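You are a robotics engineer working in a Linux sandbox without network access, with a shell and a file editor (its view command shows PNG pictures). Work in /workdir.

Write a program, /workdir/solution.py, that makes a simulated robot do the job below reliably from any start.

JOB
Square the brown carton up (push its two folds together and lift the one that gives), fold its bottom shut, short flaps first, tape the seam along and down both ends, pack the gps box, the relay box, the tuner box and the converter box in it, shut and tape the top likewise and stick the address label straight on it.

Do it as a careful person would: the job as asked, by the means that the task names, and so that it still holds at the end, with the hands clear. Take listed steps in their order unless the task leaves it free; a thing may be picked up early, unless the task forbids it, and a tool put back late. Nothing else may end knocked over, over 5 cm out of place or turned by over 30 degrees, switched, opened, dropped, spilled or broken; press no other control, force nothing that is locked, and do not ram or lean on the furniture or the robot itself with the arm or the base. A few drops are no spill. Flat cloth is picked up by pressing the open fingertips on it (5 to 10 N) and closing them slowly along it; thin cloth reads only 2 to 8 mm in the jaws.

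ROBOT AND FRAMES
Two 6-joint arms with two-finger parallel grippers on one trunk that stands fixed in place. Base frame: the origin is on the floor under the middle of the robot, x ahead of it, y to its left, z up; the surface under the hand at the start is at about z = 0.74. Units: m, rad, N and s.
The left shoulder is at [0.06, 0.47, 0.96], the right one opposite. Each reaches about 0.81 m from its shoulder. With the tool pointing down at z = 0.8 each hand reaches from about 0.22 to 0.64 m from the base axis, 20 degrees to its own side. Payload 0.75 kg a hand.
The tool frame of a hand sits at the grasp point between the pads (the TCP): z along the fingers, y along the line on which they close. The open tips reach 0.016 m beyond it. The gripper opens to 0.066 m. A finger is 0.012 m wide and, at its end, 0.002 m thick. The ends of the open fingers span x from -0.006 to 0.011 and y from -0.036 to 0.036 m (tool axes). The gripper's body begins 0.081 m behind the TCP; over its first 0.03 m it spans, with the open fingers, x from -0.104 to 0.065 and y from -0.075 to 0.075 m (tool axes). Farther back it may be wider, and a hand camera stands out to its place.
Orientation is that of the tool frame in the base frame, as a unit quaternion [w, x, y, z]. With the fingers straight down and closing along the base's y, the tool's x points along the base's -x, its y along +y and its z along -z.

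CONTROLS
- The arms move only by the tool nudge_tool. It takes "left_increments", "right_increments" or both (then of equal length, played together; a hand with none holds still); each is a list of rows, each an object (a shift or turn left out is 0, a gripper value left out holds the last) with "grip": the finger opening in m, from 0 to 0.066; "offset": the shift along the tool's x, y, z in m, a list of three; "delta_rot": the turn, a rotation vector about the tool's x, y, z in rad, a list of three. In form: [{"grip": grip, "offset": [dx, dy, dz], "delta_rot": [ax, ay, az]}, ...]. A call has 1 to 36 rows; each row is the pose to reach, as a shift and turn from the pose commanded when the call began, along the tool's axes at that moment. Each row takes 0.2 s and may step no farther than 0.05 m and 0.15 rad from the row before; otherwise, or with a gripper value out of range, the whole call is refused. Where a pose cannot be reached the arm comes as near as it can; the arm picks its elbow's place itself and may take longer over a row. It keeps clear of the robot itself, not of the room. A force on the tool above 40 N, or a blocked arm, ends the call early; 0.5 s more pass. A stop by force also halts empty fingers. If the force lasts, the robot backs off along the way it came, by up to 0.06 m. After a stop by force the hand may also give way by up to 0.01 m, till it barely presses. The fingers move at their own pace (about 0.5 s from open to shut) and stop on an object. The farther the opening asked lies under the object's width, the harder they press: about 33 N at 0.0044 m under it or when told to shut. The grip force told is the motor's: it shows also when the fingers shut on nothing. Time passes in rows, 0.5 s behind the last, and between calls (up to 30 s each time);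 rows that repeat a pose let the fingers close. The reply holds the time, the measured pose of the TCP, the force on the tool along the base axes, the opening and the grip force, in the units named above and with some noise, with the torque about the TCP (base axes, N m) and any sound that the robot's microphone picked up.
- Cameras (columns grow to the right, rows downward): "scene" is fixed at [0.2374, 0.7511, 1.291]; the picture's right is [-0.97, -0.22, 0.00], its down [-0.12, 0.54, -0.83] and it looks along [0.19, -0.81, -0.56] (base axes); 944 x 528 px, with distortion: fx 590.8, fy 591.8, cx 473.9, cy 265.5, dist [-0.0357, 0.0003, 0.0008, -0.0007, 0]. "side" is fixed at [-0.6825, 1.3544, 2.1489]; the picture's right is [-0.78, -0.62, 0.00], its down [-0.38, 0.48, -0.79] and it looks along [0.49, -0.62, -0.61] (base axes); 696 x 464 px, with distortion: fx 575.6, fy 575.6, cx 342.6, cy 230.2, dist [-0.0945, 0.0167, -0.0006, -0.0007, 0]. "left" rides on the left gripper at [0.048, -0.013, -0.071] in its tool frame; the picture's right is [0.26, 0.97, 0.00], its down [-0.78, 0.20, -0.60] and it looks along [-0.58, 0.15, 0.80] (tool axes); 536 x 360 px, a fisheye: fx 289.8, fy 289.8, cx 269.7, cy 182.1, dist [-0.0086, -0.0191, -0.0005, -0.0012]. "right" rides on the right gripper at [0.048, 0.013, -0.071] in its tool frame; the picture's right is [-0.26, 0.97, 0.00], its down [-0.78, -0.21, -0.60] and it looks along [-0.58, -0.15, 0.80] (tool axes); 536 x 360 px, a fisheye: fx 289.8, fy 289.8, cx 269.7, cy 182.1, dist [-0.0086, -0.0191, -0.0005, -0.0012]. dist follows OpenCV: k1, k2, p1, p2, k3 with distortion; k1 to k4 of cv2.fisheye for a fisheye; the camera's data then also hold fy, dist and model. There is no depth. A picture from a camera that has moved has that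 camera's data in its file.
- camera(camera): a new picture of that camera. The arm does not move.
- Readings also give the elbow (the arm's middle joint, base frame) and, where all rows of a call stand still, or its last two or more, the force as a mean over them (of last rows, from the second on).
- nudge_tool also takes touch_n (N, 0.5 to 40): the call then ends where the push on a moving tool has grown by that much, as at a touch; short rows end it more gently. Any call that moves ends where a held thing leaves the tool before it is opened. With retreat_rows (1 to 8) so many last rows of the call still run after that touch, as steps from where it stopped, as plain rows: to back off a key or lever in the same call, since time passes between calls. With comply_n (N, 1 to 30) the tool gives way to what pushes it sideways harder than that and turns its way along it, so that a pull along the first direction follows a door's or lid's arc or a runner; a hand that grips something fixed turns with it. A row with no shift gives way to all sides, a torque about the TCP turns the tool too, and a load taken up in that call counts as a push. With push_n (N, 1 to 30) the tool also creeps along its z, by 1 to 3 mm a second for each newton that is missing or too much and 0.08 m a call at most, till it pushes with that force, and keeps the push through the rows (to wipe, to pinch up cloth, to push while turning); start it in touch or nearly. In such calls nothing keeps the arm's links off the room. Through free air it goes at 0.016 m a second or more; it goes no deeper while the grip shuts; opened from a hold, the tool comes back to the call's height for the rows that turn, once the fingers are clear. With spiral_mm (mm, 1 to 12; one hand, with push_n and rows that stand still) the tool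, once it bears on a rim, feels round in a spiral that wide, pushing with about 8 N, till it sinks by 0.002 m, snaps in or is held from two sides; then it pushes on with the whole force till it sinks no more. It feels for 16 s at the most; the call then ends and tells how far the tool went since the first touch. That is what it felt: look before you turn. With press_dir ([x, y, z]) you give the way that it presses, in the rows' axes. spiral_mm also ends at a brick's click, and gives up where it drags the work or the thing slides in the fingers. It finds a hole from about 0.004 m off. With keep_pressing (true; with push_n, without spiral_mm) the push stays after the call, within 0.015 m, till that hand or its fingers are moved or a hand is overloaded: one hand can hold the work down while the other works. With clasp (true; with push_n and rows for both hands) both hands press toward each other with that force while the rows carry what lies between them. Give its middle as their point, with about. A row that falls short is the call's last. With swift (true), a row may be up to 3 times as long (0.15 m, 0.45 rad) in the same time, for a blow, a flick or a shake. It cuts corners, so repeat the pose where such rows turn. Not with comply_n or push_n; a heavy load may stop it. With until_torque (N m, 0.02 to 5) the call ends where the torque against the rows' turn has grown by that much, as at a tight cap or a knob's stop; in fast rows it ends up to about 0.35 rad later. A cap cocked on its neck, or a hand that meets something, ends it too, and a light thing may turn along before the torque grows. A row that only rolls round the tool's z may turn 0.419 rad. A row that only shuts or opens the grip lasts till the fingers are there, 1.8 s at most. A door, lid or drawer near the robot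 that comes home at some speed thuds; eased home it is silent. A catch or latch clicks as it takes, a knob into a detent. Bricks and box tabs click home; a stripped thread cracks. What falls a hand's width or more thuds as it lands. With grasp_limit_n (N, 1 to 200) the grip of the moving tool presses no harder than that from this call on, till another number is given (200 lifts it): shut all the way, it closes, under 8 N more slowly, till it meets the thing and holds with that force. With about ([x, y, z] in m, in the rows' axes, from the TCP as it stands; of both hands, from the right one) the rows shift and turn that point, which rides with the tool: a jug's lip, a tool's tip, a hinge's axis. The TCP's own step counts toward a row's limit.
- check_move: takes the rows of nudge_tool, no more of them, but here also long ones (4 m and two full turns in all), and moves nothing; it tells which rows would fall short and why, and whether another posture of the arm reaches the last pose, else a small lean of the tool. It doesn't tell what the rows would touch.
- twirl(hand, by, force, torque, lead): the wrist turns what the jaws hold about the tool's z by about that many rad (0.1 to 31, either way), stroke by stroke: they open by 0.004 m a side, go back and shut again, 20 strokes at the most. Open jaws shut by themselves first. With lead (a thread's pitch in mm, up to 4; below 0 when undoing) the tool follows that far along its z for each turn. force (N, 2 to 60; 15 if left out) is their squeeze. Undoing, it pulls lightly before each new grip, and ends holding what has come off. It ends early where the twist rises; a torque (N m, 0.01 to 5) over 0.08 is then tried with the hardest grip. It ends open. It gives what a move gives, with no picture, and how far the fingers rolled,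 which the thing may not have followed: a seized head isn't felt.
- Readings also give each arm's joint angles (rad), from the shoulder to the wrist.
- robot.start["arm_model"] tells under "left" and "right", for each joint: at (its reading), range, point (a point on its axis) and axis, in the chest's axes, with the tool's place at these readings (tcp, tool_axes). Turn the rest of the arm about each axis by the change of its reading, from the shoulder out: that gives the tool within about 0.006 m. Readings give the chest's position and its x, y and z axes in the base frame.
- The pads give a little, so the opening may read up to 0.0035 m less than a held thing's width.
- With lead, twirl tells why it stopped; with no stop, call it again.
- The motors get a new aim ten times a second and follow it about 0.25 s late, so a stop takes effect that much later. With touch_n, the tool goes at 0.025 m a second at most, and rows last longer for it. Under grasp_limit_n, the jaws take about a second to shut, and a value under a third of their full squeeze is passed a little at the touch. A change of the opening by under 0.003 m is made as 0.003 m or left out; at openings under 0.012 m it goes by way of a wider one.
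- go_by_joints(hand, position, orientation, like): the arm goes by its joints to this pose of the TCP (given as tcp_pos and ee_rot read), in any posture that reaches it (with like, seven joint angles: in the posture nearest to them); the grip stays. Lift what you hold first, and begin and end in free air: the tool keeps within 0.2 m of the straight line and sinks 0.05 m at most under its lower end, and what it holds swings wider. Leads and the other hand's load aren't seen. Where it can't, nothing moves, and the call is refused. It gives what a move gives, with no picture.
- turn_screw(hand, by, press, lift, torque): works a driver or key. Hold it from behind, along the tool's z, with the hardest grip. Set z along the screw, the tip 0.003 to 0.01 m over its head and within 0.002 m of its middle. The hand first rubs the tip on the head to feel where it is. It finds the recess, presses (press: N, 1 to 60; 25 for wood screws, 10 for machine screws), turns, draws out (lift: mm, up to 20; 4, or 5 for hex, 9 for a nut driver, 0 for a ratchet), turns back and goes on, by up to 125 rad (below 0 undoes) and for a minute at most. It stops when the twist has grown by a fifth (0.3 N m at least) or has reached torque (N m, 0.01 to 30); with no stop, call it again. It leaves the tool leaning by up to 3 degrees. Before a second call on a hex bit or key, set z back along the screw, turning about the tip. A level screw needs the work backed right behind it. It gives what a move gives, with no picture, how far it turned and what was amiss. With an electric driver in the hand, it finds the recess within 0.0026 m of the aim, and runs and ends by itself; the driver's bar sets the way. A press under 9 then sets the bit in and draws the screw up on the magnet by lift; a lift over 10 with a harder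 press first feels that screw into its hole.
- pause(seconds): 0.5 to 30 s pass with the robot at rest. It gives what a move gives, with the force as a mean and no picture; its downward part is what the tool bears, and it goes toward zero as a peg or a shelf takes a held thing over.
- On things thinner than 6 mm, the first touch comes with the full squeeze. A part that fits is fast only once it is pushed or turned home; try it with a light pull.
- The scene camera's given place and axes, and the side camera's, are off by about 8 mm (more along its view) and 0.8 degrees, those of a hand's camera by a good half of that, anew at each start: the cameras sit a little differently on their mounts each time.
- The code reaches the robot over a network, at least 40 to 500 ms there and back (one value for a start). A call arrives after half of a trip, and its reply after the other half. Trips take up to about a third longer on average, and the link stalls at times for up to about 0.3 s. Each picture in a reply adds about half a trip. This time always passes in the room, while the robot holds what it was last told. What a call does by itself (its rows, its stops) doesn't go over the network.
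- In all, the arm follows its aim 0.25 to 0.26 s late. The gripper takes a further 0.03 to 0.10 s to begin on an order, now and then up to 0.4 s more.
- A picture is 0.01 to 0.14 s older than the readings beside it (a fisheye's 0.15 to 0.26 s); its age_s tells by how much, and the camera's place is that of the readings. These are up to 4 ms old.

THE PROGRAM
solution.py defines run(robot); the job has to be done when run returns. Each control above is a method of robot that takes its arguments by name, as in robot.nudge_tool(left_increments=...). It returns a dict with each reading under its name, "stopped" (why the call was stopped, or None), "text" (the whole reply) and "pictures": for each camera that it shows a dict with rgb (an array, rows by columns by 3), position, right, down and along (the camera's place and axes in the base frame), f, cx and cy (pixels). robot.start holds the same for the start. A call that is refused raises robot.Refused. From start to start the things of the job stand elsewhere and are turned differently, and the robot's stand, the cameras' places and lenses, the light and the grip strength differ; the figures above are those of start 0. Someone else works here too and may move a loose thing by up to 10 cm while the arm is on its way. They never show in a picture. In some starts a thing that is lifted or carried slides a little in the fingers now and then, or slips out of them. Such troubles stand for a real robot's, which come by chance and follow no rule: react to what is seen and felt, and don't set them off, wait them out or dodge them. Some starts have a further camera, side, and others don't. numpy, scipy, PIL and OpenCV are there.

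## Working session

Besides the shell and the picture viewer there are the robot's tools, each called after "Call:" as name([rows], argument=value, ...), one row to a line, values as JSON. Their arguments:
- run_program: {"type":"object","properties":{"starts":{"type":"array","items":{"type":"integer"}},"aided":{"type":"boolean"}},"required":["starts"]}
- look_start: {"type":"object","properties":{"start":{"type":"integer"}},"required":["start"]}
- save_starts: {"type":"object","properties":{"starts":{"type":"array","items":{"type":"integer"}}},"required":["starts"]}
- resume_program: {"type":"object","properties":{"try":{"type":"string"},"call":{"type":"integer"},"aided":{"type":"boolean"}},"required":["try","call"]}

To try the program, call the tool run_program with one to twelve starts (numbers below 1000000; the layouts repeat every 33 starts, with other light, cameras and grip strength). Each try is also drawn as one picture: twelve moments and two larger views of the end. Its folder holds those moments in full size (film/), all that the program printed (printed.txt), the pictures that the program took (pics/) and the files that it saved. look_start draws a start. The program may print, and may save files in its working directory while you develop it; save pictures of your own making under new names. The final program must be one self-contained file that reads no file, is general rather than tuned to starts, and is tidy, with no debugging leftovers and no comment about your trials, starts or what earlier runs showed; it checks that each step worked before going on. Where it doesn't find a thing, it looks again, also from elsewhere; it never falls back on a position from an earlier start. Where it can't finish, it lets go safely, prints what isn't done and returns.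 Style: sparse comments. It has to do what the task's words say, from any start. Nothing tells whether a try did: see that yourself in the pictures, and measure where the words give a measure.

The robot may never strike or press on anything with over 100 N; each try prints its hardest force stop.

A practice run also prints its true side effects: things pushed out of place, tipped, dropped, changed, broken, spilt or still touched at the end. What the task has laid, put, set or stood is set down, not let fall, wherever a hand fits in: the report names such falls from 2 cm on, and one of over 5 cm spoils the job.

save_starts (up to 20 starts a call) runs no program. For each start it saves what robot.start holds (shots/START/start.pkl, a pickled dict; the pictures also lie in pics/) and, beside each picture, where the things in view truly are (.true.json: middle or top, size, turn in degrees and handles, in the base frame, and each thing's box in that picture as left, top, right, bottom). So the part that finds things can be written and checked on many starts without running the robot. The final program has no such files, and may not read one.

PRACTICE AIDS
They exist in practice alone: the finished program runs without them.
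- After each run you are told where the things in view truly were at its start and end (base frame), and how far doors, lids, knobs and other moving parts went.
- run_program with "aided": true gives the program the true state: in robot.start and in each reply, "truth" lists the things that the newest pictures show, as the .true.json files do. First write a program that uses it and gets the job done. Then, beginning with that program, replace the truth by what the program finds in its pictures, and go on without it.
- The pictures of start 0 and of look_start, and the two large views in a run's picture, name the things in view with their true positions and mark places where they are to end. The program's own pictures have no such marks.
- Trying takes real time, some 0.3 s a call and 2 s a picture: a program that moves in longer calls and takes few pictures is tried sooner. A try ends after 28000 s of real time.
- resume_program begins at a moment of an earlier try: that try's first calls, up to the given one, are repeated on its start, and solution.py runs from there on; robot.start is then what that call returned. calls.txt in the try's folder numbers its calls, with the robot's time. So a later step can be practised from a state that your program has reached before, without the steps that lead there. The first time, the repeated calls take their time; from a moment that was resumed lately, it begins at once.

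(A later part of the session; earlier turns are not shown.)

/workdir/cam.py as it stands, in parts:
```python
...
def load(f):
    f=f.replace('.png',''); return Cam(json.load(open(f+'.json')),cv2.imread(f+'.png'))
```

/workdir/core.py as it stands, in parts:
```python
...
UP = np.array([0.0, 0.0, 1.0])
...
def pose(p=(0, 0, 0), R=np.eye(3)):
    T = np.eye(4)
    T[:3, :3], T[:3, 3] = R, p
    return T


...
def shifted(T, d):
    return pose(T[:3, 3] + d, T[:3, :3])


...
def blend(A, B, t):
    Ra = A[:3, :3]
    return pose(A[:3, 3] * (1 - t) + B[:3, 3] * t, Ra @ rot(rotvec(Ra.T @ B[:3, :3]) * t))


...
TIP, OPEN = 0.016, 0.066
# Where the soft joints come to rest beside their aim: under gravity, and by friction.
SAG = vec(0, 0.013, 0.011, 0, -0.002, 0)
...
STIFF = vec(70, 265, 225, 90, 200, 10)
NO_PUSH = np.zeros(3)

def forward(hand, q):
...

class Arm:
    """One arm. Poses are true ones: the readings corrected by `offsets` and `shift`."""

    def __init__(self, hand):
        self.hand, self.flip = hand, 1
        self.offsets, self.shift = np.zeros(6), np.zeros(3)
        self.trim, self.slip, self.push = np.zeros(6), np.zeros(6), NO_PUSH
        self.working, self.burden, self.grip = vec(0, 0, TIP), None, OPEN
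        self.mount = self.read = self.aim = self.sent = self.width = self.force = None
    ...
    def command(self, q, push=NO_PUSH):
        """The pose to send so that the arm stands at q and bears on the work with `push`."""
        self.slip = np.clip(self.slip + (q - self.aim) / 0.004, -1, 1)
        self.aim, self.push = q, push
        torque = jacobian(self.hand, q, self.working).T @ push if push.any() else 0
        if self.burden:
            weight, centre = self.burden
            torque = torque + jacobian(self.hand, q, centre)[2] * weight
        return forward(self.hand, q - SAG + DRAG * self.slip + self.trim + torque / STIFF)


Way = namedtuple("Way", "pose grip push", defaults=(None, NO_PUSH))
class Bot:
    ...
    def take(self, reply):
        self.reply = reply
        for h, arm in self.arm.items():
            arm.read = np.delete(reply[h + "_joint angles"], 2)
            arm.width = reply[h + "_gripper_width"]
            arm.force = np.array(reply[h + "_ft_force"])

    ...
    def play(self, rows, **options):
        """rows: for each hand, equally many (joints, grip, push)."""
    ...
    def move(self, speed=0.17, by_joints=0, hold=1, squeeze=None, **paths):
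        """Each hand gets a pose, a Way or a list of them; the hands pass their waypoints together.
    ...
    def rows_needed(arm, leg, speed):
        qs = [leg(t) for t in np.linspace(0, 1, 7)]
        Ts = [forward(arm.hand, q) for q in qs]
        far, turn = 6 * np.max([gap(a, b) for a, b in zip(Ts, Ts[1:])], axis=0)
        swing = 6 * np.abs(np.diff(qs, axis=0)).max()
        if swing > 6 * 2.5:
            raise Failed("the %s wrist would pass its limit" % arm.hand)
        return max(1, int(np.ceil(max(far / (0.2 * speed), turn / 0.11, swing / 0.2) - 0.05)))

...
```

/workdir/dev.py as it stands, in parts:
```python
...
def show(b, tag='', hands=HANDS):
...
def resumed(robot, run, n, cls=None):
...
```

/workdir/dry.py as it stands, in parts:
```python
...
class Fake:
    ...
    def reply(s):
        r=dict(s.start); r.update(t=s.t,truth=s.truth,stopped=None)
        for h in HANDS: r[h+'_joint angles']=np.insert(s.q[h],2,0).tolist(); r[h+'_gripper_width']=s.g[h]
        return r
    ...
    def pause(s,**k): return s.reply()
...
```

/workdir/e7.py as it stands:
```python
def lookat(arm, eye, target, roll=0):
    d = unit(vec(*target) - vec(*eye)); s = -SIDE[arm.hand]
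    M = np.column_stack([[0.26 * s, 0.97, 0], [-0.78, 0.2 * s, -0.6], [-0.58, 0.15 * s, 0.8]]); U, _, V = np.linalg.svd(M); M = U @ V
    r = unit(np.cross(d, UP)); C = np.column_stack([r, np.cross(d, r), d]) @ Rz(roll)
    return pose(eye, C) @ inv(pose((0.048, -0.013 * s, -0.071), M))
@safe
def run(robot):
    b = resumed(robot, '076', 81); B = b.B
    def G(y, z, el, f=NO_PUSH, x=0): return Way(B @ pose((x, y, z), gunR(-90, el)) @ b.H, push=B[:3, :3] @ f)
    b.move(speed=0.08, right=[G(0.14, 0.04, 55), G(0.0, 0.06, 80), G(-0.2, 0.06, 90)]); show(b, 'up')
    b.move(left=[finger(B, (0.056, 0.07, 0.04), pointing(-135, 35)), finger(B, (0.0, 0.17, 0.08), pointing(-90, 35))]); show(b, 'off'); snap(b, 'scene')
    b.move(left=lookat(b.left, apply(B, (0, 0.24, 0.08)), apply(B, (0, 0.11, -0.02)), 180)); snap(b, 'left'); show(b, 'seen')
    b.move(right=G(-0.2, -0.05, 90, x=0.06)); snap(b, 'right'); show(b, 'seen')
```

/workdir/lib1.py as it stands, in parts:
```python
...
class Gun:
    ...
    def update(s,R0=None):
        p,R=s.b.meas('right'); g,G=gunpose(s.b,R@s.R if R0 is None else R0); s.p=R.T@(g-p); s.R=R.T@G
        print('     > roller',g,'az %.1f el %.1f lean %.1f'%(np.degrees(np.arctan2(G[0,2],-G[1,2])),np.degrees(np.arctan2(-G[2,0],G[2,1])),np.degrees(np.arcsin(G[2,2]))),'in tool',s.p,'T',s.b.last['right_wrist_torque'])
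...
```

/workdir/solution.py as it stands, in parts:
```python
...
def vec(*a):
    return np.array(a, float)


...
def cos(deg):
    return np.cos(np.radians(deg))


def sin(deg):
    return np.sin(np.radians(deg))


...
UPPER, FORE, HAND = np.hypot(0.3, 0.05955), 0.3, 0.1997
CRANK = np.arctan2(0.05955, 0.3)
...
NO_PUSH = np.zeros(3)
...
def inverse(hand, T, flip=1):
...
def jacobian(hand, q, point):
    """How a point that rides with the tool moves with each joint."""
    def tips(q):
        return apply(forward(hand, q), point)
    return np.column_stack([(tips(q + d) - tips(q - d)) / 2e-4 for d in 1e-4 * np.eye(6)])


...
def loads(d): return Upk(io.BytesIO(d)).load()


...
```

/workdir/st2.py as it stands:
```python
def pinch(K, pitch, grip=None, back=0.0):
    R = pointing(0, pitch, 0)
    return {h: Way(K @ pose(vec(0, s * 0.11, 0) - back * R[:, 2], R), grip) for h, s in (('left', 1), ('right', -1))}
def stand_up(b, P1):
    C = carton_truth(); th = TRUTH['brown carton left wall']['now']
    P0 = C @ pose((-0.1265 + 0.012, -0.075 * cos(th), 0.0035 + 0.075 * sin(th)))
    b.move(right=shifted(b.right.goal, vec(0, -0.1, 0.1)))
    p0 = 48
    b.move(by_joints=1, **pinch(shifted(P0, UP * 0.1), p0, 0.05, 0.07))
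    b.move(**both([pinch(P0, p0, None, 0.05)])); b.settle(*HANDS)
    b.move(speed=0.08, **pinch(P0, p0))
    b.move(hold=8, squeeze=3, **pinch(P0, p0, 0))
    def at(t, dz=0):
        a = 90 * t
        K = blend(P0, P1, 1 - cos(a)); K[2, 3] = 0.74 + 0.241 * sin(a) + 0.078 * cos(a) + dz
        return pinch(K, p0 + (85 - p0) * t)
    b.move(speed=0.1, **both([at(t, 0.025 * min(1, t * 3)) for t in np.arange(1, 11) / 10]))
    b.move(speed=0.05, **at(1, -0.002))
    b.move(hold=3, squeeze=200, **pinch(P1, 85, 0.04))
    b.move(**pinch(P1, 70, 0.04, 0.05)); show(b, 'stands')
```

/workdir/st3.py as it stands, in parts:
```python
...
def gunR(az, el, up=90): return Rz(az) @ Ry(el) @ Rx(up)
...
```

Call:
resume_program(try="076_start34", call=81, aided=false)

```text
start 34: the program ran to its end; ended at 201 s after 2 calls; force stops 0; side effects: pc carton back bottom is still touched; pc gun is still touched; picture: runs/077_start34/film.png
truly, at the start (base frame, m): brown carton middle [0.462, 0.041, 0.742], turned -86.0 degrees; gps box middle [0.508, 0.296, 0.76], turned 106.0 degrees; brown carton inside top [0.418, 0.038, 0.818], turned -86.0 degrees; relay box middle [0.475, 0.381, 0.757], turned 106.0 degrees; tuner box middle [0.39, 0.26, 0.756], turned 106.0 degrees; converter box middle [0.358, 0.347, 0.762], turned 106.0 degrees; address label middle [0.334, -0.519, 0.815], turned -104.0 degrees; brown carton back bottom flap middle [0.385, -0.115, 0.751], turned to 0.0 degrees (shut 90.0, open 0.0); brown carton front bottom flap middle [0.373, 0.034, 0.742], turned to 0.0 degrees (shut 90.0, open 0.0); brown carton left bottom flap middle [0.375, 0.07, 0.748], turned to 0.0 degrees (shut 90.0, open 0.0); brown carton right bottom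 flap middle [0.392, -0.15, 0.744], turned to -0.0 degrees (shut 90.0, open 0.0); black order tray middle [0.43, 0.321, 0.747], turned 106.0 degrees; brown carton back wall middle [0.474, -0.108, 0.751], turned to 178.0 degrees (shut 90.0, open 0.0); brown carton left wall middle [0.459, 0.076, 0.748], turned to 2.0 degrees (shut 90.0, open 0.0); brown carton left top flap middle [0.544, 0.083, 0.748], turned to 0.0 degrees (shut 90.0, open 0.0); brown carton back top flap middle [0.562, -0.101, 0.751], turned to 0.0 degrees (shut 90.0, open 0.0)
truly, at the end (base frame, m): brown carton middle [0.371, -0.081, 0.866], turned -58.0 degrees; gps box middle [0.508, 0.296, 0.76], turned 106.0 degrees; relay box middle [0.475, 0.381, 0.757], turned 106.0 degrees; tuner box middle [0.39, 0.26, 0.756], turned 106.0 degrees; converter box middle [0.358, 0.347, 0.762], turned 106.0 degrees; address label middle [0.334, -0.519, 0.815], turned -104.0 degrees; brown carton left bottom flap middle [0.398, 0.019, 0.912], turned to 91.3 degrees (shut 90.0, open 0.0); brown carton back bottom flap middle [0.473, -0.026, 0.917], turned to 90.3 degrees (shut 90.0, open 0.0); red tape gun middle [0.33, 0.134, 0.967], turned -66.0 degrees; brown carton back wall middle [0.505, -0.006, 0.866], turned to 92.6 degrees (shut 90.0, open 0.0); brown carton left wall middle [0.38, 0.052, 0.866], turned to 87.4 degrees (shut 90.0, open 0.0); brown carton front bottom flap middle [0.403, -0.061, 0.917], turned to 90.3 degrees (shut 90.0, open 0.0); brown carton left top flap middle [0.38, 0.052, 0.782], turned to 0.0 degrees (shut 90.0, open 0.0); brown carton back top flap middle [0.504, -0.007, 0.778], turned to 1.8 degrees (shut 90.0, open 0.0); brown carton front top flap middle [0.372, -0.08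, 0.778], turned to 2.4 degrees (shut 90.0, open 0.0); carton leaflet middle [0.74, 0.08, 0.873], turned -95.0 degrees
truly, parts that move: brown carton back bottom flap turns from 90 (shut) to 0 (open) degrees: 0 at the start, 0 to 90.3 on the way, 90.3 at the end; brown carton front bottom flap turns from 90 (shut) to 0 (open) degrees: 0 at the start, 0 to 90.3 on the way, 90.3 at the end; brown carton left bottom flap turns from 90 (shut) to 0 (open) degrees: 0 at the start, 0 to 91.3 on the way, 91.3 at the end; brown carton right bottom flap turns from 90 (shut) to 0 (open) degrees: -0 at the start, -0 to -0 on the way, -0 at the end; brown carton back wall turns from 90 (shut) to 0 (open) degrees: 178 at the start, 92.6 to 178 on the way, 92.6 at the end; brown carton left wall turns from 90 (shut) to 0 (open) degrees: 2 at the start, 2 to 87.4 on the way, 87.4 at the end; brown carton left top flap turns from 90 (shut) to 0 (open) degrees: 0 at the start, 0 to 0 on the way, 0 at the end; brown carton back top flap turns from 90 (shut) to 0 (open) degrees: 0 at the start, 0 to 1.8 on the way, 1.8 at the end
EXTRA the arm was blocked; the commanded pose is now the measured one
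['382,run', '571,run', '266,move', '247,play'] <run_path>.Failed: stopped in row 6 (right hand): the arm was blocked; the commanded pose is now the measured one
```

```bash
cd /workdir; python3 - <<'EOF'
import cv2,glob,numpy as np
r=sorted(glob.glob('runs/*'))[-1]
fs=sorted(glob.glob(r+'/pics/*.png'))[-3:]; print(fs)
g=lambda a:(255*(a/255.)**0.7).astype('uint8')
a=cv2.resize(g(cv2.imread(fs[0])[120:330,400:680]),(480,360),interpolation=cv2.INTER_CUBIC)
cv2.imwrite('v/a.png',np.hstack([a]+[g(cv2.imread(f)) for f in fs[1:]]))
EOF
```

```text
[]Traceback (most recent call last):
  File "<stdin>", line 5, in <module>
IndexError: list index out of range
```

View /workdir/v/a.png

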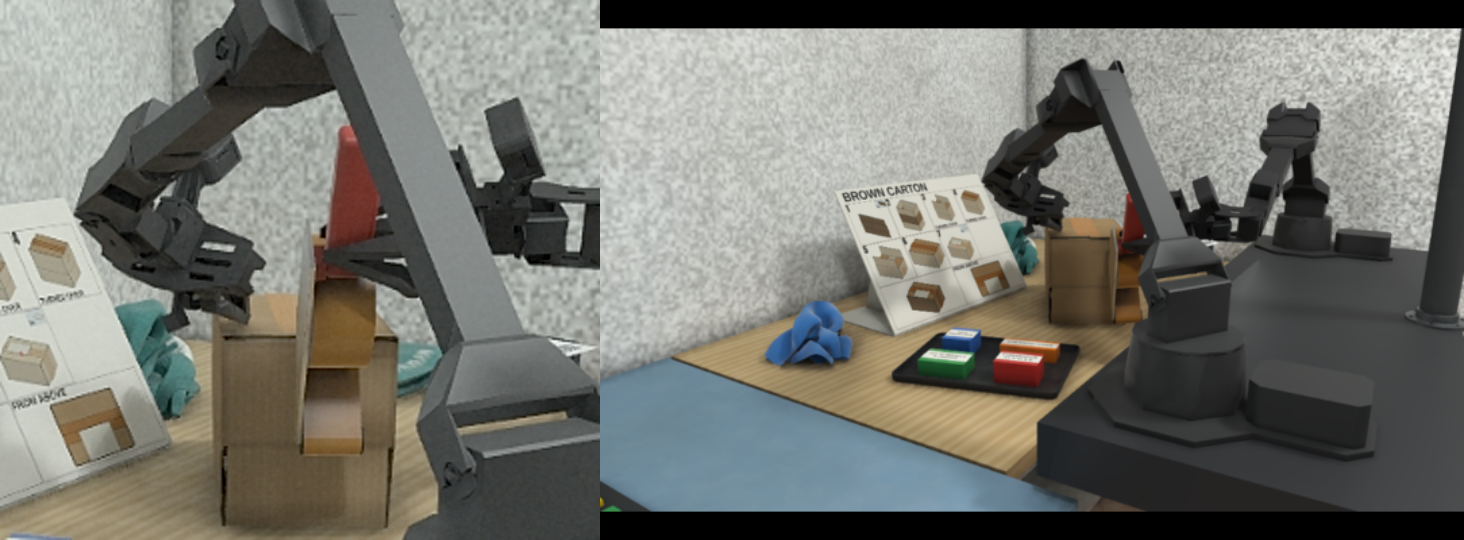

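```bash
cd /workdir; tail -4 runs/076*/calls.txt | cut -c1-400; tail -3 runs/077*/calls.txt | cut -c1-400; python3 - <<'EOF'
import cv2,glob,numpy as np
a=cv2.imread(glob.glob('runs/077*/film.png')[0]); print(a.shape)
h=a.shape[0]; cv2.imwrite('v/a.png',a[int(h*0.58):])
EOF
```

```text
81 198.6 s nudge_tool
82 198.7 s camera
83 200.9 s nudge_tool
84 201.7 s go_by_joints
81 198.6 s nudge_tool
82 200.3 s nudge_tool
83 201.1 s go_by_joints
(1000, 1280, 3)
```

View /workdir/v/a.png

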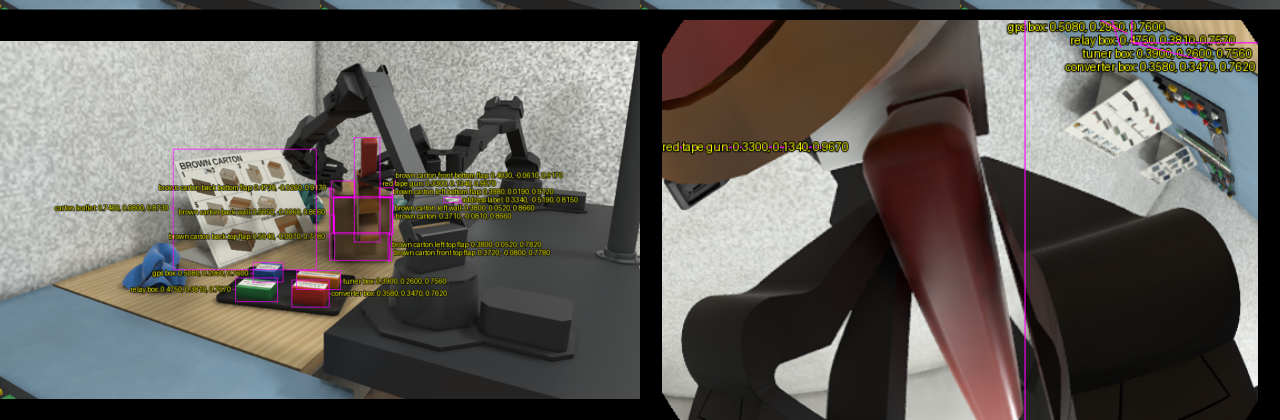

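```bash
cd /workdir; cat > e8.py <<'EOF'
@safe
def run(robot):
    b = resumed(robot, '076', 81); B = b.B; R = b.right
    def say(t): show(b, t, ['right']); print(R.read, (R.aim - R.read).round(3), b.reply['right_wrist_torque'])
    say('0'); b.take(b.robot.pause(seconds=1)); say('pause'); print(b.reply['text'][-300:])
    for k in range(4):
        b.move(speed=0.04, right=Way(shifted(R.goal, UP * 0.012))); say('up'); print(b.reply['text'][:150])
EOF
./mk st1.py st2.py st3.py e8.py
```

```text
(no output)
```

Call:
resume_program(try="076_start34", call=81, aided=false)

```text
start 34: the program ran to its end; ended at 205 s after 5 calls; force stops 0; side effects: pc carton back bottom is still touched; pc gun is still touched; picture: runs/078_start34/film.png
truly, at the start (base frame, m): brown carton middle [0.462, 0.041, 0.742], turned -86.0 degrees; gps box middle [0.508, 0.296, 0.76], turned 106.0 degrees; brown carton inside top [0.418, 0.038, 0.818], turned -86.0 degrees; relay box middle [0.475, 0.381, 0.757], turned 106.0 degrees; tuner box middle [0.39, 0.26, 0.756], turned 106.0 degrees; converter box middle [0.358, 0.347, 0.762], turned 106.0 degrees; address label middle [0.334, -0.519, 0.815], turned -104.0 degrees; brown carton back bottom flap middle [0.385, -0.115, 0.751], turned to 0.0 degrees (shut 90.0, open 0.0); brown carton front bottom flap middle [0.373, 0.034, 0.742], turned to 0.0 degrees (shut 90.0, open 0.0); brown carton left bottom flap middle [0.375, 0.07, 0.748], turned to 0.0 degrees (shut 90.0, open 0.0); brown carton right bottom flap middle [0.392, -0.15, 0.744], turned to -0.0 degrees (shut 90.0, open 0.0); black order tray middle [0.43, 0.321, 0.747], turned 106.0 degrees; brown carton back wall middle [0.474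, -0.108, 0.751], turned to 178.0 degrees (shut 90.0, open 0.0); brown carton left wall middle [0.459, 0.076, 0.748], turned to 2.0 degrees (shut 90.0, open 0.0); brown carton left top flap middle [0.544, 0.083, 0.748], turned to 0.0 degrees (shut 90.0, open 0.0); brown carton back top flap middle [0.562, -0.101, 0.751], turned to 0.0 degrees (shut 90.0, open 0.0)
truly, at the end (base frame, m): brown carton middle [0.371, -0.081, 0.866], turned -58.0 degrees; gps box middle [0.508, 0.296, 0.76], turned 106.0 degrees; relay box middle [0.475, 0.381, 0.757], turned 106.0 degrees; tuner box middle [0.39, 0.26, 0.756], turned 106.0 degrees; converter box middle [0.358, 0.347, 0.762], turned 106.0 degrees; address label middle [0.334, -0.519, 0.815], turned -104.0 degrees; brown carton left bottom flap middle [0.398, 0.019, 0.912], turned to 91.3 degrees (shut 90.0, open 0.0); brown carton back bottom flap middle [0.473, -0.026, 0.917], turned to 90.3 degrees (shut 90.0, open 0.0); red tape gun middle [0.323, 0.142, 1.027], turned -60.0 degrees; brown carton back wall middle [0.505, -0.006, 0.866], turned to 92.6 degrees (shut 90.0, open 0.0); brown carton left wall middle [0.38, 0.052, 0.866], turned to 87.4 degrees (shut 90.0, open 0.0); brown carton front bottom flap middle [0.403, -0.061, 0.917], turned to 90.3 degrees (shut 90.0, open 0.0); brown carton left top flap middle [0.38, 0.052, 0.781], turned to 0.0 degrees (shut 90.0, open 0.0); brown carton back top flap middle [0.504, -0.007, 0.778], turned to 1.8 degrees (shut 90.0, open 0.0); brown carton front top flap middle [0.372, -0.08, 0.778], turned to 2.5 degrees (shut 90.0, open 0.0); carton leaflet middle [0.74, 0.08, 0.873], turned -95.0 degrees
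truly, parts that move: brown carton back bottom flap turns from 90 (shut) to 0 (open) degrees: 0 at the start, 0 to 90.3 on the way, 90.3 at the end; brown carton front bottom flap turns from 90 (shut) to 0 (open) degrees: 0 at the start, 0 to 90.3 on the way, 90.3 at the end; brown carton left bottom flap turns from 90 (shut) to 0 (open) degrees: 0 at the start, 0 to 91.3 on the way, 91.3 at the end; brown carton right bottom flap turns from 90 (shut) to 0 (open) degrees: -0 at the start, -0 to -0 on the way, -0 at the end; brown carton back wall turns from 90 (shut) to 0 (open) degrees: 178 at the start, 92.6 to 178 on the way, 92.6 at the end; brown carton left wall turns from 90 (shut) to 0 (open) degrees: 2 at the start, 2 to 87.4 on the way, 87.4 at the end; brown carton left top flap turns from 90 (shut) to 0 (open) degrees: 0 at the start, 0 to 0 on the way, 0 at the end; brown carton back top flap turns from 90 (shut) to 0 (open) degrees: 0 at the start, 0 to 1.8 on the way, 1.8 at the end
0 [81 t199] r14,-6,3 F0,-1,-3 |
[ 1.463  0.867  0.96   1.457 -0.956 -1.991] [-0.022 -0.005  0.007 -0.016 -0.004 -0.032] [0.22, 0.15, -0.12]
pause [82 t200] r14,-6,3 F0,0,-3 |
[ 1.463  0.867  0.96   1.457 -0.955 -1.99 ] [-0.022 -0.005  0.007 -0.016 -0.005 -0.033] [0.24, 0.09, -0.12]
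torque: [0.24, 0.09, -0.12]
right_gripper_width: 0.0222
right_gripper_force: 30.0
right_joint angles: [1.463, 0.867, 0.0, 0.96, 1.457, -0.955, -1.99]
right_elbow: [0.089, -0.2041, 1.1088]
chest position: [-0.0002, 0.0001, 0.9601]
chest axes: [[1.0, 0.0, 0.0002], [0.0, 1.0, 0.0], [-0.0002, 0.0, 1.0]]
up [83 t201] r3,-3,13 F1,0,-6 |
[ 1.445  0.867  0.949  1.47  -0.953 -2.056] [-0.004 -0.019  0.003 -0.009 -0.003 -0.003] [0.23, 0.11, 0.02]
t: 201.3
left_tcp_pos: [0.4534, 0.042, 0.9332]
left_ee_rot: [0.285, 0.712, 0.529, -0.364]
left_ft_force: [-0.9, 0.4, 15.1]
left_wrist_torque: [-0.12, 
up [84 t202] r2,-3,17 F0,2,-7 |
[ 1.445  0.862  0.93   1.491 -0.951 -2.094] [-0.004 -0.026  0.004 -0.008 -0.002 -0.001] [0.25, 0.01, -0.1]
t: 202.5
left_tcp_pos: [0.4534, 0.042, 0.9332]
left_ee_rot: [0.285, 0.712, 0.529, -0.364]
left_ft_force: [-0.8, -0.6, 16.0]
left_wrist_torque: [-0.11,
up [85 t204] r2,-3,16 F1,2,-7 |
[ 1.445  0.85   0.911  1.511 -0.949 -2.131] [-0.004 -0.024  0.002 -0.005 -0.001 -0.003] [0.25, 0.01, -0.11]
t: 203.7
left_tcp_pos: [0.4534, 0.0419, 0.9332]
left_ee_rot: [0.285, 0.712, 0.529, -0.364]
left_ft_force: [-1.1, 0.1, 16.4]
left_wrist_torque: [-0.1, 
up [86 t205] r2,-4,17 F-1,3,-7 |
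[ 1.445  0.845  0.881  1.538 -0.948 -2.173] [-0.004 -0.028  0.008 -0.009  0.    -0.001] [0.25, 0.06, -0.11]
t: 204.9
left_tcp_pos: [0.4534, 0.0419, 0.9332]
left_ee_rot: [0.285, 0.712, 0.529, -0.364]
left_ft_force: [0.1, 1.2, 15.6]
left_wrist_torque: [-0.1, 0
```

```bash
cd /workdir; cat > an2.py <<'EOF'
import runpy,glob,pickle,numpy as np
G=runpy.run_path('/workdir/solution.py'); globals().update(G)
seen=set(); D=[]
for f in sorted(glob.glob('runs/*/states.pkl')):
    if int(f[5:8])<44: continue
    for n,tag,d,T in pickle.load(open(f,'rb')):
        d=loads(d)
        for h,a in d['arm'].items():
            key=(h,a.read.tobytes())
            if key in seen or np.any(getattr(a,'push',NO_PUSH)) : continue
            seen.add(key)
            qs=inverse(h,a.sent,1 if a.read[4]>0 else -1)
            if qs is None or np.abs(a.force).max()>9: continue
            D.append((h,a.read,qs,a.slip,getattr(a,'burden',None),tag))
print(len(D))
def grav(h,q,bu):
    # moments of the masses about shoulder, elbow (Nm), wrist mass lumped
    e=UPPER*np.sin(q[1]+CRANK); c=np.cos(q[1]+q[2]-np.pi/2); J=jacobian(h,q,vec(0,0,-0.11))[2]
    t=-J*9.8*0.95; t[1]+=9.8*(0.8*0.73*e+0.79*(e+0.105*c)+0.32*(e+0.25*c)+0.41*(e+0.32*c)); t[2]+=9.8*(0.79*0.105+0.32*0.25+0.41*0.32)*c
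    tb=-jacobian(h,q,bu[1])[2]*bu[0] if bu else np.zeros(6)
    return t,tb
from scipy.optimize import least_squares
g=np.array([grav(d[0],d[1],d[4])[0] for d in D]); gb=np.array([grav(d[0],d[1],d[4])[1] for d in D]); E=np.array([d[1]-d[2] for d in D]); S=np.array([d[3] for d in D])
for j in range(6):
    for name,X in (('const',np.c_[np.ones(len(D)),gb[:,j],-S[:,j]]),('grav',np.c_[np.ones(len(D)),gb[:,j],-S[:,j],g[:,j],-S[:,j]*np.abs(g[:,j]+gb[:,j])])):
        r=least_squares(lambda x:(X@x-E[:,j])*1000,np.zeros(X.shape[1]),loss='soft_l1',f_scale=2); e=r.fun
        print(j,name,(r.x*1000).round(2),'mad %.1f p90 %.1f'%(np.median(abs(e)),np.percentile(abs(e),90)))
print(g.min(0),g.max(0))
EOF
python3 an2.py
```

```text
185
0 const [  -0.06 1000.06    1.78] mad 1.6 p90 5.6
0 grav [  -0.06 1000.      1.78    0.      0.  ] mad 1.6 p90 5.6
1 const [16.57  9.49 11.83] mad 2.6 p90 8.5
1 grav [3.19 6.39 2.69 1.38 0.93] mad 1.9 p90 6.2
2 const [8.08 4.18 7.65] mad 2.2 p90 7.0
2 grav [3.3  3.63 3.73 0.91 0.71] mad 2.2 p90 6.7
3 const [-2.06 26.18  2.19] mad 4.8 p90 9.2
3 grav [ 0.15 15.07  1.78 10.09  1.36] mad 3.0 p90 7.5
4 const [-1.   15.26  3.02] mad 2.6 p90 6.7
4 grav [-1.    5.32  2.45  8.    2.19] mad 2.0 p90 5.8
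5 const [ -0.24 115.47   1.74] mad 3.5 p90 9.5
5 grav [ -0.23 109.42   1.73  -1.94   6.23] mad 3.5 p90 9.5
[-0.      6.4621  2.8005 -0.7145 -0.5626 -0.    ] [-0.     14.3283  6.2649  0.7602  0.8294 -0.    ]
```

```bash
cd /workdir; python3 - <<'EOF'
s=open('core.py').read()
a=s.index("# Where the soft joints"); e=s.index("NO_PUSH = ")
s=s[:a]+'''# How the soft joints come to rest beside their aim: a fixed part, and a part for each N m of the arm's weight.
SAG = np.array([[0, 3.2, 3.3, 0, -1, 0], [0, 1.38, 0.91, 10, 8, 0]]) / 1000
DRAG = np.array([[2, 2.7, 3.7, 1.8, 2.4, 2], [0, 0.93, 0.71, 1.4, 2.2, 6]]) / 1000
STIFF = vec(70, 240, 225, 80, 190, 10)
'''+s[e:]
a=s.index("class Arm:")
s=s[:a]+'''def own_weight(hand, q):
    upper, fore = 6.3 * np.sin(q[1] + CRANK), 2.9 * np.sin(q[1] + q[2])
    return vec(0, upper + fore, fore, 0, 0, 0) - 9.3 * jacobian(hand, q, (0, 0, -0.11))[2]


'''+s[a:]
a=s.index("        return forward(self.hand, q - SAG"); e=s.index("\n",a)
s=s[:a]+'''        weight = own_weight(self.hand, q)
        drag = (DRAG[0] + DRAG[1] * np.abs(weight - torque)) * self.slip
        return forward(self.hand, q - SAG[0] - SAG[1] * weight + drag + self.trim + torque / STIFF)'''+s[e:]
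s=s.replace('''        return max(1, int(np.ceil(max(far / (0.2 * speed)''','''        rise = (Ts[-1][2, 3] - Ts[0][2, 3]) / (far + 1e-9)
        droop = 0.00018 * max(own_weight(arm.hand, q)[1] for q in qs[::6]) ** 2 * (1.3 if arm.burden else 0.9)
        speed = min(speed, max(0.03, (0.056 - droop * (0.6 + 0.4 * rise)) / 0.25))
        return max(1, int(np.ceil(max(far / (0.2 * speed)''')
open('core.py','w').write(s)
s=open('dry.py').read()
s=s.replace("+SAG\n","+SAG[0]+SAG[1]*own_weight(h,s.q[h])\n")
open('dry.py','w').write(s)
EOF
./mk st1.py st2.py st3.py e7.py; python3 dry.py 076 81 | cut -c1-150 | tail -4
```

```text
up [83 t11] l0,3,0 F0,0,0 r-2,-1,-7 F0,0,0 | kbf=90 ktf=2 fbf=90 ftf=2 lbf=91 lw=87 rbf=90 371,-81,866 y-58 t90
off [84 t15] l3,-2,0 F0,0,0 r-2,-1,-7 F0,0,0 |
seen [87 t18] l2,2,4 F0,0,0 r-2,-1,-7 F0,0,0 |
seen [89 t20] l2,2,4 F0,0,0 r-2,-3,-6 F0,0,0 |
```

Call:
resume_program(try="076_start34", call=81, aided=false)

```text
start 34: the program ran to its end; ended at 201 s after 2 calls; force stops 0; side effects: pc carton back bottom is still touched; pc gun is still touched; picture: runs/079_start34/film.png
truly, at the start (base frame, m): brown carton middle [0.462, 0.041, 0.742], turned -86.0 degrees; gps box middle [0.508, 0.296, 0.76], turned 106.0 degrees; brown carton inside top [0.418, 0.038, 0.818], turned -86.0 degrees; relay box middle [0.475, 0.381, 0.757], turned 106.0 degrees; tuner box middle [0.39, 0.26, 0.756], turned 106.0 degrees; converter box middle [0.358, 0.347, 0.762], turned 106.0 degrees; address label middle [0.334, -0.519, 0.815], turned -104.0 degrees; brown carton back bottom flap middle [0.385, -0.115, 0.751], turned to 0.0 degrees (shut 90.0, open 0.0); brown carton front bottom flap middle [0.373, 0.034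, 0.742], turned to 0.0 degrees (shut 90.0, open 0.0); brown carton left bottom flap middle [0.375, 0.07, 0.748], turned to 0.0 degrees (shut 90.0, open 0.0); brown carton right bottom flap middle [0.392, -0.15, 0.744], turned to -0.0 degrees (shut 90.0, open 0.0); black order tray middle [0.43, 0.321, 0.747], turned 106.0 degrees; brown carton back wall middle [0.474, -0.108, 0.751], turned to 178.0 degrees (shut 90.0, open 0.0); brown carton left wall middle [0.459, 0.076, 0.748], turned to 2.0 degrees (shut 90.0, open 0.0); brown carton left top flap middle [0.544, 0.083, 0.748], turned to 0.0 degrees (shut 90.0, open 0.0); brown carton back top flap middle [0.562, -0.101, 0.751], turned to 0.0 degrees (shut 90.0, open 0.0)
truly, at the end (base frame, m): brown carton middle [0.371, -0.081, 0.866], turned -58.0 degrees; gps box middle [0.508, 0.296, 0.76], turned 106.0 degrees; relay box middle [0.475, 0.381, 0.757], turned 106.0 degrees; tuner box middle [0.39, 0.26, 0.756], turned 106.0 degrees; converter box middle [0.358, 0.347, 0.762], turned 106.0 degrees; address label middle [0.334, -0.519, 0.815], turned -104.0 degrees; brown carton left bottom flap middle [0.398, 0.019, 0.912], turned to 91.3 degrees (shut 90.0, open 0.0); brown carton back bottom flap middle [0.473, -0.026, 0.917], turned to 90.3 degrees (shut 90.0, open 0.0); red tape gun middle [0.325, 0.135, 0.971], turned -64.0 degrees; brown carton back wall middle [0.505, -0.006, 0.866], turned to 92.6 degrees (shut 90.0, open 0.0); brown carton left wall middle [0.38, 0.052, 0.866], turned to 87.4 degrees (shut 90.0, open 0.0); brown carton front bottom flap middle [0.403, -0.061, 0.917], turned to 90.3 degrees (shut 90.0, open 0.0); brown carton left top flap middle [0.38, 0.052, 0.782], turned to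 0.0 degrees (shut 90.0, open 0.0); brown carton back top flap middle [0.504, -0.007, 0.778], turned to 1.8 degrees (shut 90.0, open 0.0); brown carton front top flap middle [0.372, -0.08, 0.778], turned to 2.4 degrees (shut 90.0, open 0.0); carton leaflet middle [0.74, 0.08, 0.873], turned -95.0 degrees
truly, parts that move: brown carton back bottom flap turns from 90 (shut) to 0 (open) degrees: 0 at the start, 0 to 90.3 on the way, 90.3 at the end; brown carton front bottom flap turns from 90 (shut) to 0 (open) degrees: 0 at the start, 0 to 90.3 on the way, 90.3 at the end; brown carton left bottom flap turns from 90 (shut) to 0 (open) degrees: 0 at the start, 0 to 91.3 on the way, 91.3 at the end; brown carton right bottom flap turns from 90 (shut) to 0 (open) degrees: -0 at the start, -0 to -0 on the way, -0 at the end; brown carton back wall turns from 90 (shut) to 0 (open) degrees: 178 at the start, 92.6 to 178 on the way, 92.6 at the end; brown carton left wall turns from 90 (shut) to 0 (open) degrees: 2 at the start, 2 to 87.4 on the way, 87.4 at the end; brown carton left top flap turns from 90 (shut) to 0 (open) degrees: 0 at the start, 0 to 0 on the way, 0 at the end; brown carton back top flap turns from 90 (shut) to 0 (open) degrees: 0 at the start, 0 to 1.8 on the way, 1.8 at the end
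EXTRA the arm was blocked; the commanded pose is now the measured one
['392,run', '581,run', '273,move', '254,play'] <run_path>.Failed: stopped in row 7 (right hand): the arm was blocked; the commanded pose is now the measured one
```

```bash
cd /workdir; python3 - <<'EOF'
import cv2,glob,numpy as np
r=sorted(glob.glob('runs/*'))[-1]
fs=sorted(glob.glob(r+'/pics/*.png'))[-3:]; print(fs)
g=lambda a:(255*(a/255.)**0.7).astype('uint8')
a=cv2.resize(g(cv2.imread(fs[0])[120:330,400:680]),(480,360),interpolation=cv2.INTER_CUBIC)
cv2.imwrite('v/a.png',np.hstack([a]+[g(cv2.imread(f)) for f in fs[1:]]))
EOF
```

```text
[]Traceback (most recent call last):
  File "<stdin>", line 5, in <module>
IndexError: list index out of range
```

```bash
cd /workdir; cat > e8.py <<'EOF'
@safe
def run(robot):
    b = resumed(robot, '076', 81); B = b.B; R = b.right
    def G(y, z, el, f=NO_PUSH, x=0): return B @ pose((x, y, z), gunR(-90, el)) @ b.H
    def say(t): print(t, b.robot.t, R.read, (inverse('right', R.sent, -1) - R.read).round(3), ((R.sent[:3, 3] - b.reply['right_tcp_pos']) * 1000).round(), R.force)
    b.sync = lambda h: say('STOP')
    T0 = R.goal; T1 = G(0.14, 0.04, 55)
    for k in (0.2, 0.5, 1):
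        b.move(speed=0.04, right=Way(blend(T0, T1, k))); say('up')
    b.move(speed=0.04, right=G(0, 0.06, 80)); say('back')
EOF
./mk st1.py st2.py st3.py e8.py
```

```text
(no output)
```

Call:
resume_program(try="076_start34", call=81, aided=false)

```text
start 34: the program ran to its end; ended at 202 s after 2 calls; force stops 0; side effects: pc carton back bottom is still touched; pc gun is still touched; picture: runs/080_start34/film.png
truly, at the start (base frame, m): brown carton middle [0.462, 0.041, 0.742], turned -86.0 degrees; gps box middle [0.508, 0.296, 0.76], turned 106.0 degrees; brown carton inside top [0.418, 0.038, 0.818], turned -86.0 degrees; relay box middle [0.475, 0.381, 0.757], turned 106.0 degrees; tuner box middle [0.39, 0.26, 0.756], turned 106.0 degrees; converter box middle [0.358, 0.347, 0.762], turned 106.0 degrees; address label middle [0.334, -0.519, 0.815], turned -104.0 degrees; brown carton back bottom flap middle [0.385, -0.115, 0.751], turned to 0.0 degrees (shut 90.0, open 0.0); brown carton front bottom flap middle [0.373, 0.034, 0.742], turned to 0.0 degrees (shut 90.0, open 0.0); brown carton left bottom flap middle [0.375, 0.07, 0.748], turned to 0.0 degrees (shut 90.0, open 0.0); brown carton right bottom flap middle [0.392, -0.15, 0.744], turned to -0.0 degrees (shut 90.0, open 0.0); black order tray middle [0.43, 0.321, 0.747], turned 106.0 degrees; brown carton back wall middle [0.474, -0.108, 0.751], turned to 178.0 degrees (shut 90.0, open 0.0); brown carton left wall middle [0.459, 0.076, 0.748], turned to 2.0 degrees (shut 90.0, open 0.0); brown carton left top flap middle [0.544, 0.083, 0.748], turned to 0.0 degrees (shut 90.0, open 0.0); brown carton back top flap middle [0.562, -0.101, 0.751], turned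 to 0.0 degrees (shut 90.0, open 0.0)
truly, at the end (base frame, m): brown carton middle [0.371, -0.081, 0.866], turned -58.0 degrees; gps box middle [0.508, 0.296, 0.76], turned 106.0 degrees; relay box middle [0.475, 0.381, 0.757], turned 106.0 degrees; tuner box middle [0.39, 0.26, 0.756], turned 106.0 degrees; converter box middle [0.358, 0.347, 0.762], turned 106.0 degrees; address label middle [0.334, -0.519, 0.815], turned -104.0 degrees; brown carton left bottom flap middle [0.398, 0.019, 0.912], turned to 91.3 degrees (shut 90.0, open 0.0); brown carton back bottom flap middle [0.473, -0.026, 0.917], turned to 90.3 degrees (shut 90.0, open 0.0); red tape gun middle [0.332, 0.132, 0.975], turned -64.0 degrees; brown carton back wall middle [0.505, -0.006, 0.866], turned to 92.6 degrees (shut 90.0, open 0.0); brown carton left wall middle [0.38, 0.052, 0.866], turned to 87.4 degrees (shut 90.0, open 0.0); brown carton front bottom flap middle [0.403, -0.061, 0.917], turned to 90.3 degrees (shut 90.0, open 0.0); brown carton left top flap middle [0.38, 0.052, 0.782], turned to 0.0 degrees (shut 90.0, open 0.0); brown carton back top flap middle [0.504, -0.007, 0.778], turned to 1.8 degrees (shut 90.0, open 0.0); brown carton front top flap middle [0.372, -0.08, 0.778], turned to 2.5 degrees (shut 90.0, open 0.0); carton leaflet middle [0.74, 0.08, 0.873], turned -95.0 degrees
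truly, parts that move: brown carton back bottom flap turns from 90 (shut) to 0 (open) degrees: 0 at the start, 0 to 90.3 on the way, 90.3 at the end; brown carton front bottom flap turns from 90 (shut) to 0 (open) degrees: 0 at the start, 0 to 90.3 on the way, 90.3 at the end; brown carton left bottom flap turns from 90 (shut) to 0 (open) degrees: 0 at the start, 0 to 91.3 on the way, 91.3 at the end; brown carton right bottom flap turns from 90 (shut) to 0 (open) degrees: -0 at the start, -0 to -0 on the way, -0 at the end; brown carton back wall turns from 90 (shut) to 0 (open) degrees: 178 at the start, 92.6 to 178 on the way, 92.6 at the end; brown carton left wall turns from 90 (shut) to 0 (open) degrees: 2 at the start, 2 to 87.4 on the way, 87.4 at the end; brown carton left top flap turns from 90 (shut) to 0 (open) degrees: 0 at the start, 0 to 0 on the way, 0 at the end; brown carton back top flap turns from 90 (shut) to 0 (open) degrees: 0 at the start, 0 to 1.8 on the way, 1.8 at the end
up 200.0 [ 1.433  0.864  0.986  1.464 -0.946 -2.04 ] [-0.002 -0.1   -0.005 -0.015  0.    -0.028] [-1. -8. 72.] [ 2.6 18.3 -9.7]
EXTRA the arm was blocked; the commanded pose is now the measured one
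STOP 201.5 [ 1.424  0.864  0.991  1.499 -0.935 -2.047] [-0.006 -0.166  0.003 -0.012  0.009 -0.06 ] [  1. -16. 111.] [-0.3 -1.1 -2.6]
['392,run', '580,run', '273,move', '254,play'] <run_path>.Failed: stopped in row 5 (right hand): the arm was blocked; the commanded pose is now the measured one
```

```bash
cd /workdir; cat > e8.py <<'EOF'
@safe
def run(robot):
    b = resumed(robot, '076', 81); B = b.B; R = b.right
    def say(t): print(t, b.robot.t, R.read, (inverse('right', R.sent, -1) - R.read).round(3), R.force, b.reply['right_wrist_torque'], b.left.force)
    b.sync = lambda h: say('STOP')
    def go(*d):
        b.play({'right': [(R.aim + vec(*d, 0, 0, 0), None, NO_PUSH)] * 2}); say(d)
    go(0, 0, 0)
    for k in range(4): go(0, -0.012, 0)
    for k in range(2): go(0, 0, 0.02)
    for k in range(2): go(0, -0.012, 0)
    go(-0.02, 0, 0)
    for k in range(3): go(0, -0.02, 0.02)
EOF
./mk st1.py st2.py st3.py e8.py
```

```text
(no output)
```

Call:
resume_program(try="076_start34", call=81, aided=false)

```text
start 34: the program ran to its end; ended at 210 s after 11 calls; force stops 0; side effects: pc carton back bottom is still touched; pc gun is still touched; picture: runs/081_start34/film.png
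truly, at the start (base frame, m): brown carton middle [0.462, 0.041, 0.742], turned -86.0 degrees; gps box middle [0.508, 0.296, 0.76], turned 106.0 degrees; brown carton inside top [0.418, 0.038, 0.818], turned -86.0 degrees; relay box middle [0.475, 0.381, 0.757], turned 106.0 degrees; tuner box middle [0.39, 0.26, 0.756], turned 106.0 degrees; converter box middle [0.358, 0.347, 0.762], turned 106.0 degrees; address label middle [0.334, -0.519, 0.815], turned -104.0 degrees; brown carton back bottom flap middle [0.385, -0.115, 0.751], turned to 0.0 degrees (shut 90.0, open 0.0); brown carton front bottom flap middle [0.373, 0.034, 0.742], turned to 0.0 degrees (shut 90.0, open 0.0); brown carton left bottom flap middle [0.375, 0.07, 0.748], turned to 0.0 degrees (shut 90.0, open 0.0); brown carton right bottom flap middle [0.392, -0.15, 0.744], turned to -0.0 degrees (shut 90.0, open 0.0); black order tray middle [0.43, 0.321, 0.747], turned 106.0 degrees; brown carton back wall middle [0.474, -0.108, 0.751], turned to 178.0 degrees (shut 90.0, open 0.0); brown carton left wall middle [0.459, 0.076, 0.748], turned to 2.0 degrees (shut 90.0, open 0.0); brown carton left top flap middle [0.544, 0.083, 0.748], turned to 0.0 degrees (shut 90.0, open 0.0); brown carton back top flap middle [0.562, -0.101, 0.751], turned to 0.0 degrees (shut 90.0, open 0.0)
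truly, at the end (base frame, m): brown carton middle [0.371, -0.081, 0.866], turned -58.0 degrees; gps box middle [0.508, 0.296, 0.76], turned 106.0 degrees; relay box middle [0.475, 0.381, 0.757], turned 106.0 degrees; tuner box middle [0.39, 0.26, 0.756], turned 106.0 degrees; converter box middle [0.358, 0.347, 0.762], turned 106.0 degrees; address label middle [0.334, -0.519, 0.815], turned -104.0 degrees; brown carton left bottom flap middle [0.398, 0.019, 0.912], turned to 91.3 degrees (shut 90.0, open 0.0); brown carton back bottom flap middle [0.473, -0.026, 0.917], turned to 90.3 degrees (shut 90.0, open 0.0); red tape gun middle [0.338, 0.123, 0.968], turned -64.0 degrees; brown carton back wall middle [0.505, -0.006, 0.866], turned to 92.6 degrees (shut 90.0, open 0.0); brown carton left wall middle [0.38, 0.052, 0.866], turned to 87.4 degrees (shut 90.0, open 0.0); brown carton front bottom flap middle [0.403, -0.061, 0.917], turned to 90.3 degrees (shut 90.0, open 0.0); brown carton left top flap middle [0.38, 0.052, 0.782], turned to 0.0 degrees (shut 90.0, open 0.0); brown carton back top flap middle [0.504, -0.007, 0.778], turned to 1.8 degrees (shut 90.0, open 0.0); brown carton front top flap middle [0.372, -0.08, 0.778], turned to 2.4 degrees (shut 90.0, open 0.0); carton leaflet middle [0.74, 0.08, 0.873], turned -95.0 degrees
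truly, parts that move: brown carton back bottom flap turns from 90 (shut) to 0 (open) degrees: 0 at the start, 0 to 90.3 on the way, 90.3 at the end; brown carton front bottom flap turns from 90 (shut) to 0 (open) degrees: 0 at the start, 0 to 90.3 on the way, 90.3 at the end; brown carton left bottom flap turns from 90 (shut) to 0 (open) degrees: 0 at the start, 0 to 91.3 on the way, 91.3 at the end; brown carton right bottom flap turns from 90 (shut) to 0 (open) degrees: -0 at the start, -0 to -0 on the way, -0 at the end; brown carton back wall turns from 90 (shut) to 0 (open) degrees: 178 at the start, 92.6 to 178 on the way, 92.6 at the end; brown carton left wall turns from 90 (shut) to 0 (open) degrees: 2 at the start, 2 to 87.4 on the way, 87.4 at the end; brown carton left top flap turns from 90 (shut) to 0 (open) degrees: 0 at the start, 0 to 0 on the way, 0 at the end; brown carton back top flap turns from 90 (shut) to 0 (open) degrees: 0 at the start, 0 to 1.8 on the way, 1.8 at the end
(0, 0, 0) 199.6 [ 1.445  0.867  0.96   1.45  -0.958 -2.014] [-0.002 -0.019 -0.016 -0.02  -0.001 -0.029] [ 0.1 -2.1 -2.7] [0.25, 0.22, 0.1] [ 0.1 -1.  16. ]
(0, -0.012, 0) 200.6 [ 1.445  0.866  0.958  1.452 -0.958 -2.023] [-0.002 -0.065 -0.014 -0.022 -0.001 -0.019] [ 1.4  2.9 -7.6] [0.23, 0.11, 0.03] [-0.9  0.4 15.1]
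(0, -0.012, 0) 201.5 [ 1.445  0.866  0.958  1.452 -0.96  -2.023] [-0.002 -0.077 -0.014 -0.022  0.002 -0.019] [ 0.9  7.1 -7.8] [0.25, 0.14, 0.01] [-1.2  0.3 15.1]
(0, -0.012, 0) 202.5 [ 1.445  0.864  0.956  1.452 -0.96  -2.023] [-0.002 -0.087 -0.012 -0.022  0.002 -0.019] [ 1.1 10.5 -8.7] [0.27, 0.2, 0.0] [-1.2  0.  16.2]
(0, -0.012, 0) 203.5 [ 1.445  0.864  0.956  1.452 -0.96  -2.025] [-0.002 -0.099 -0.012 -0.022  0.002 -0.017] [  2.4  15.3 -11.5] [0.25, 0.06, -0.03] [-1.2  0.2 16. ]
(0, 0, 0.02) 204.4 [ 1.445  0.862  0.983  1.452 -0.96  -2.025] [-0.002 -0.097 -0.001 -0.022  0.002 -0.017] [ 2.7 19.3 -8.9] [0.21, 0.18, 0.0] [ 0.1  0.  15.8]
(0, 0, 0.02) 205.4 [ 1.445  0.862  1.004  1.45  -0.96  -2.019] [-0.002 -0.097 -0.002 -0.02   0.001 -0.024] [ 2.3 19.2 -9.9] [0.22, 0.05, -0.01] [-0.2  0.1 15.5]
(0, -0.012, 0) 206.4 [ 1.445  0.86   1.005  1.45  -0.96  -2.021] [-0.002 -0.107 -0.003 -0.02   0.002 -0.021] [  2.2  19.8 -11.9] [0.27, 0.06, -0.02] [ 0.4  0.1 16.8]
(0, -0.012, 0) 207.4 [ 1.445  0.86   1.005  1.45  -0.96  -2.021] [-0.002 -0.118 -0.003 -0.02   0.002 -0.021] [  3.1  22.7 -11.6] [0.26, 0.13, 0.0] [-0.4 -0.3 15.6]
(-0.02, 0, 0) 208.4 [ 1.417  0.859  1.012  1.45  -0.956 -2.021] [ 0.002 -0.117 -0.01  -0.02  -0.002 -0.021] [  3.3  23.4 -12. ] [0.26, 0.1, -0.13] [-0.8  0.5 16.2]
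EXTRA the arm was blocked; the commanded pose is now the measured one
STOP 209.5 [ 1.417  0.859  1.033  1.463 -0.955 -2.005] [ 0.002 -0.137 -0.011 -0.033 -0.003 -0.037] [ 0.1 -0.4 -3.7] [0.24, 0.02, -0.03] [1.1 0.1 1.9]
['392,run', '584,run', '578,go', '254,play'] <run_path>.Failed: stopped in row 2 (right hand): the arm was blocked; the commanded pose is now the measured one
```

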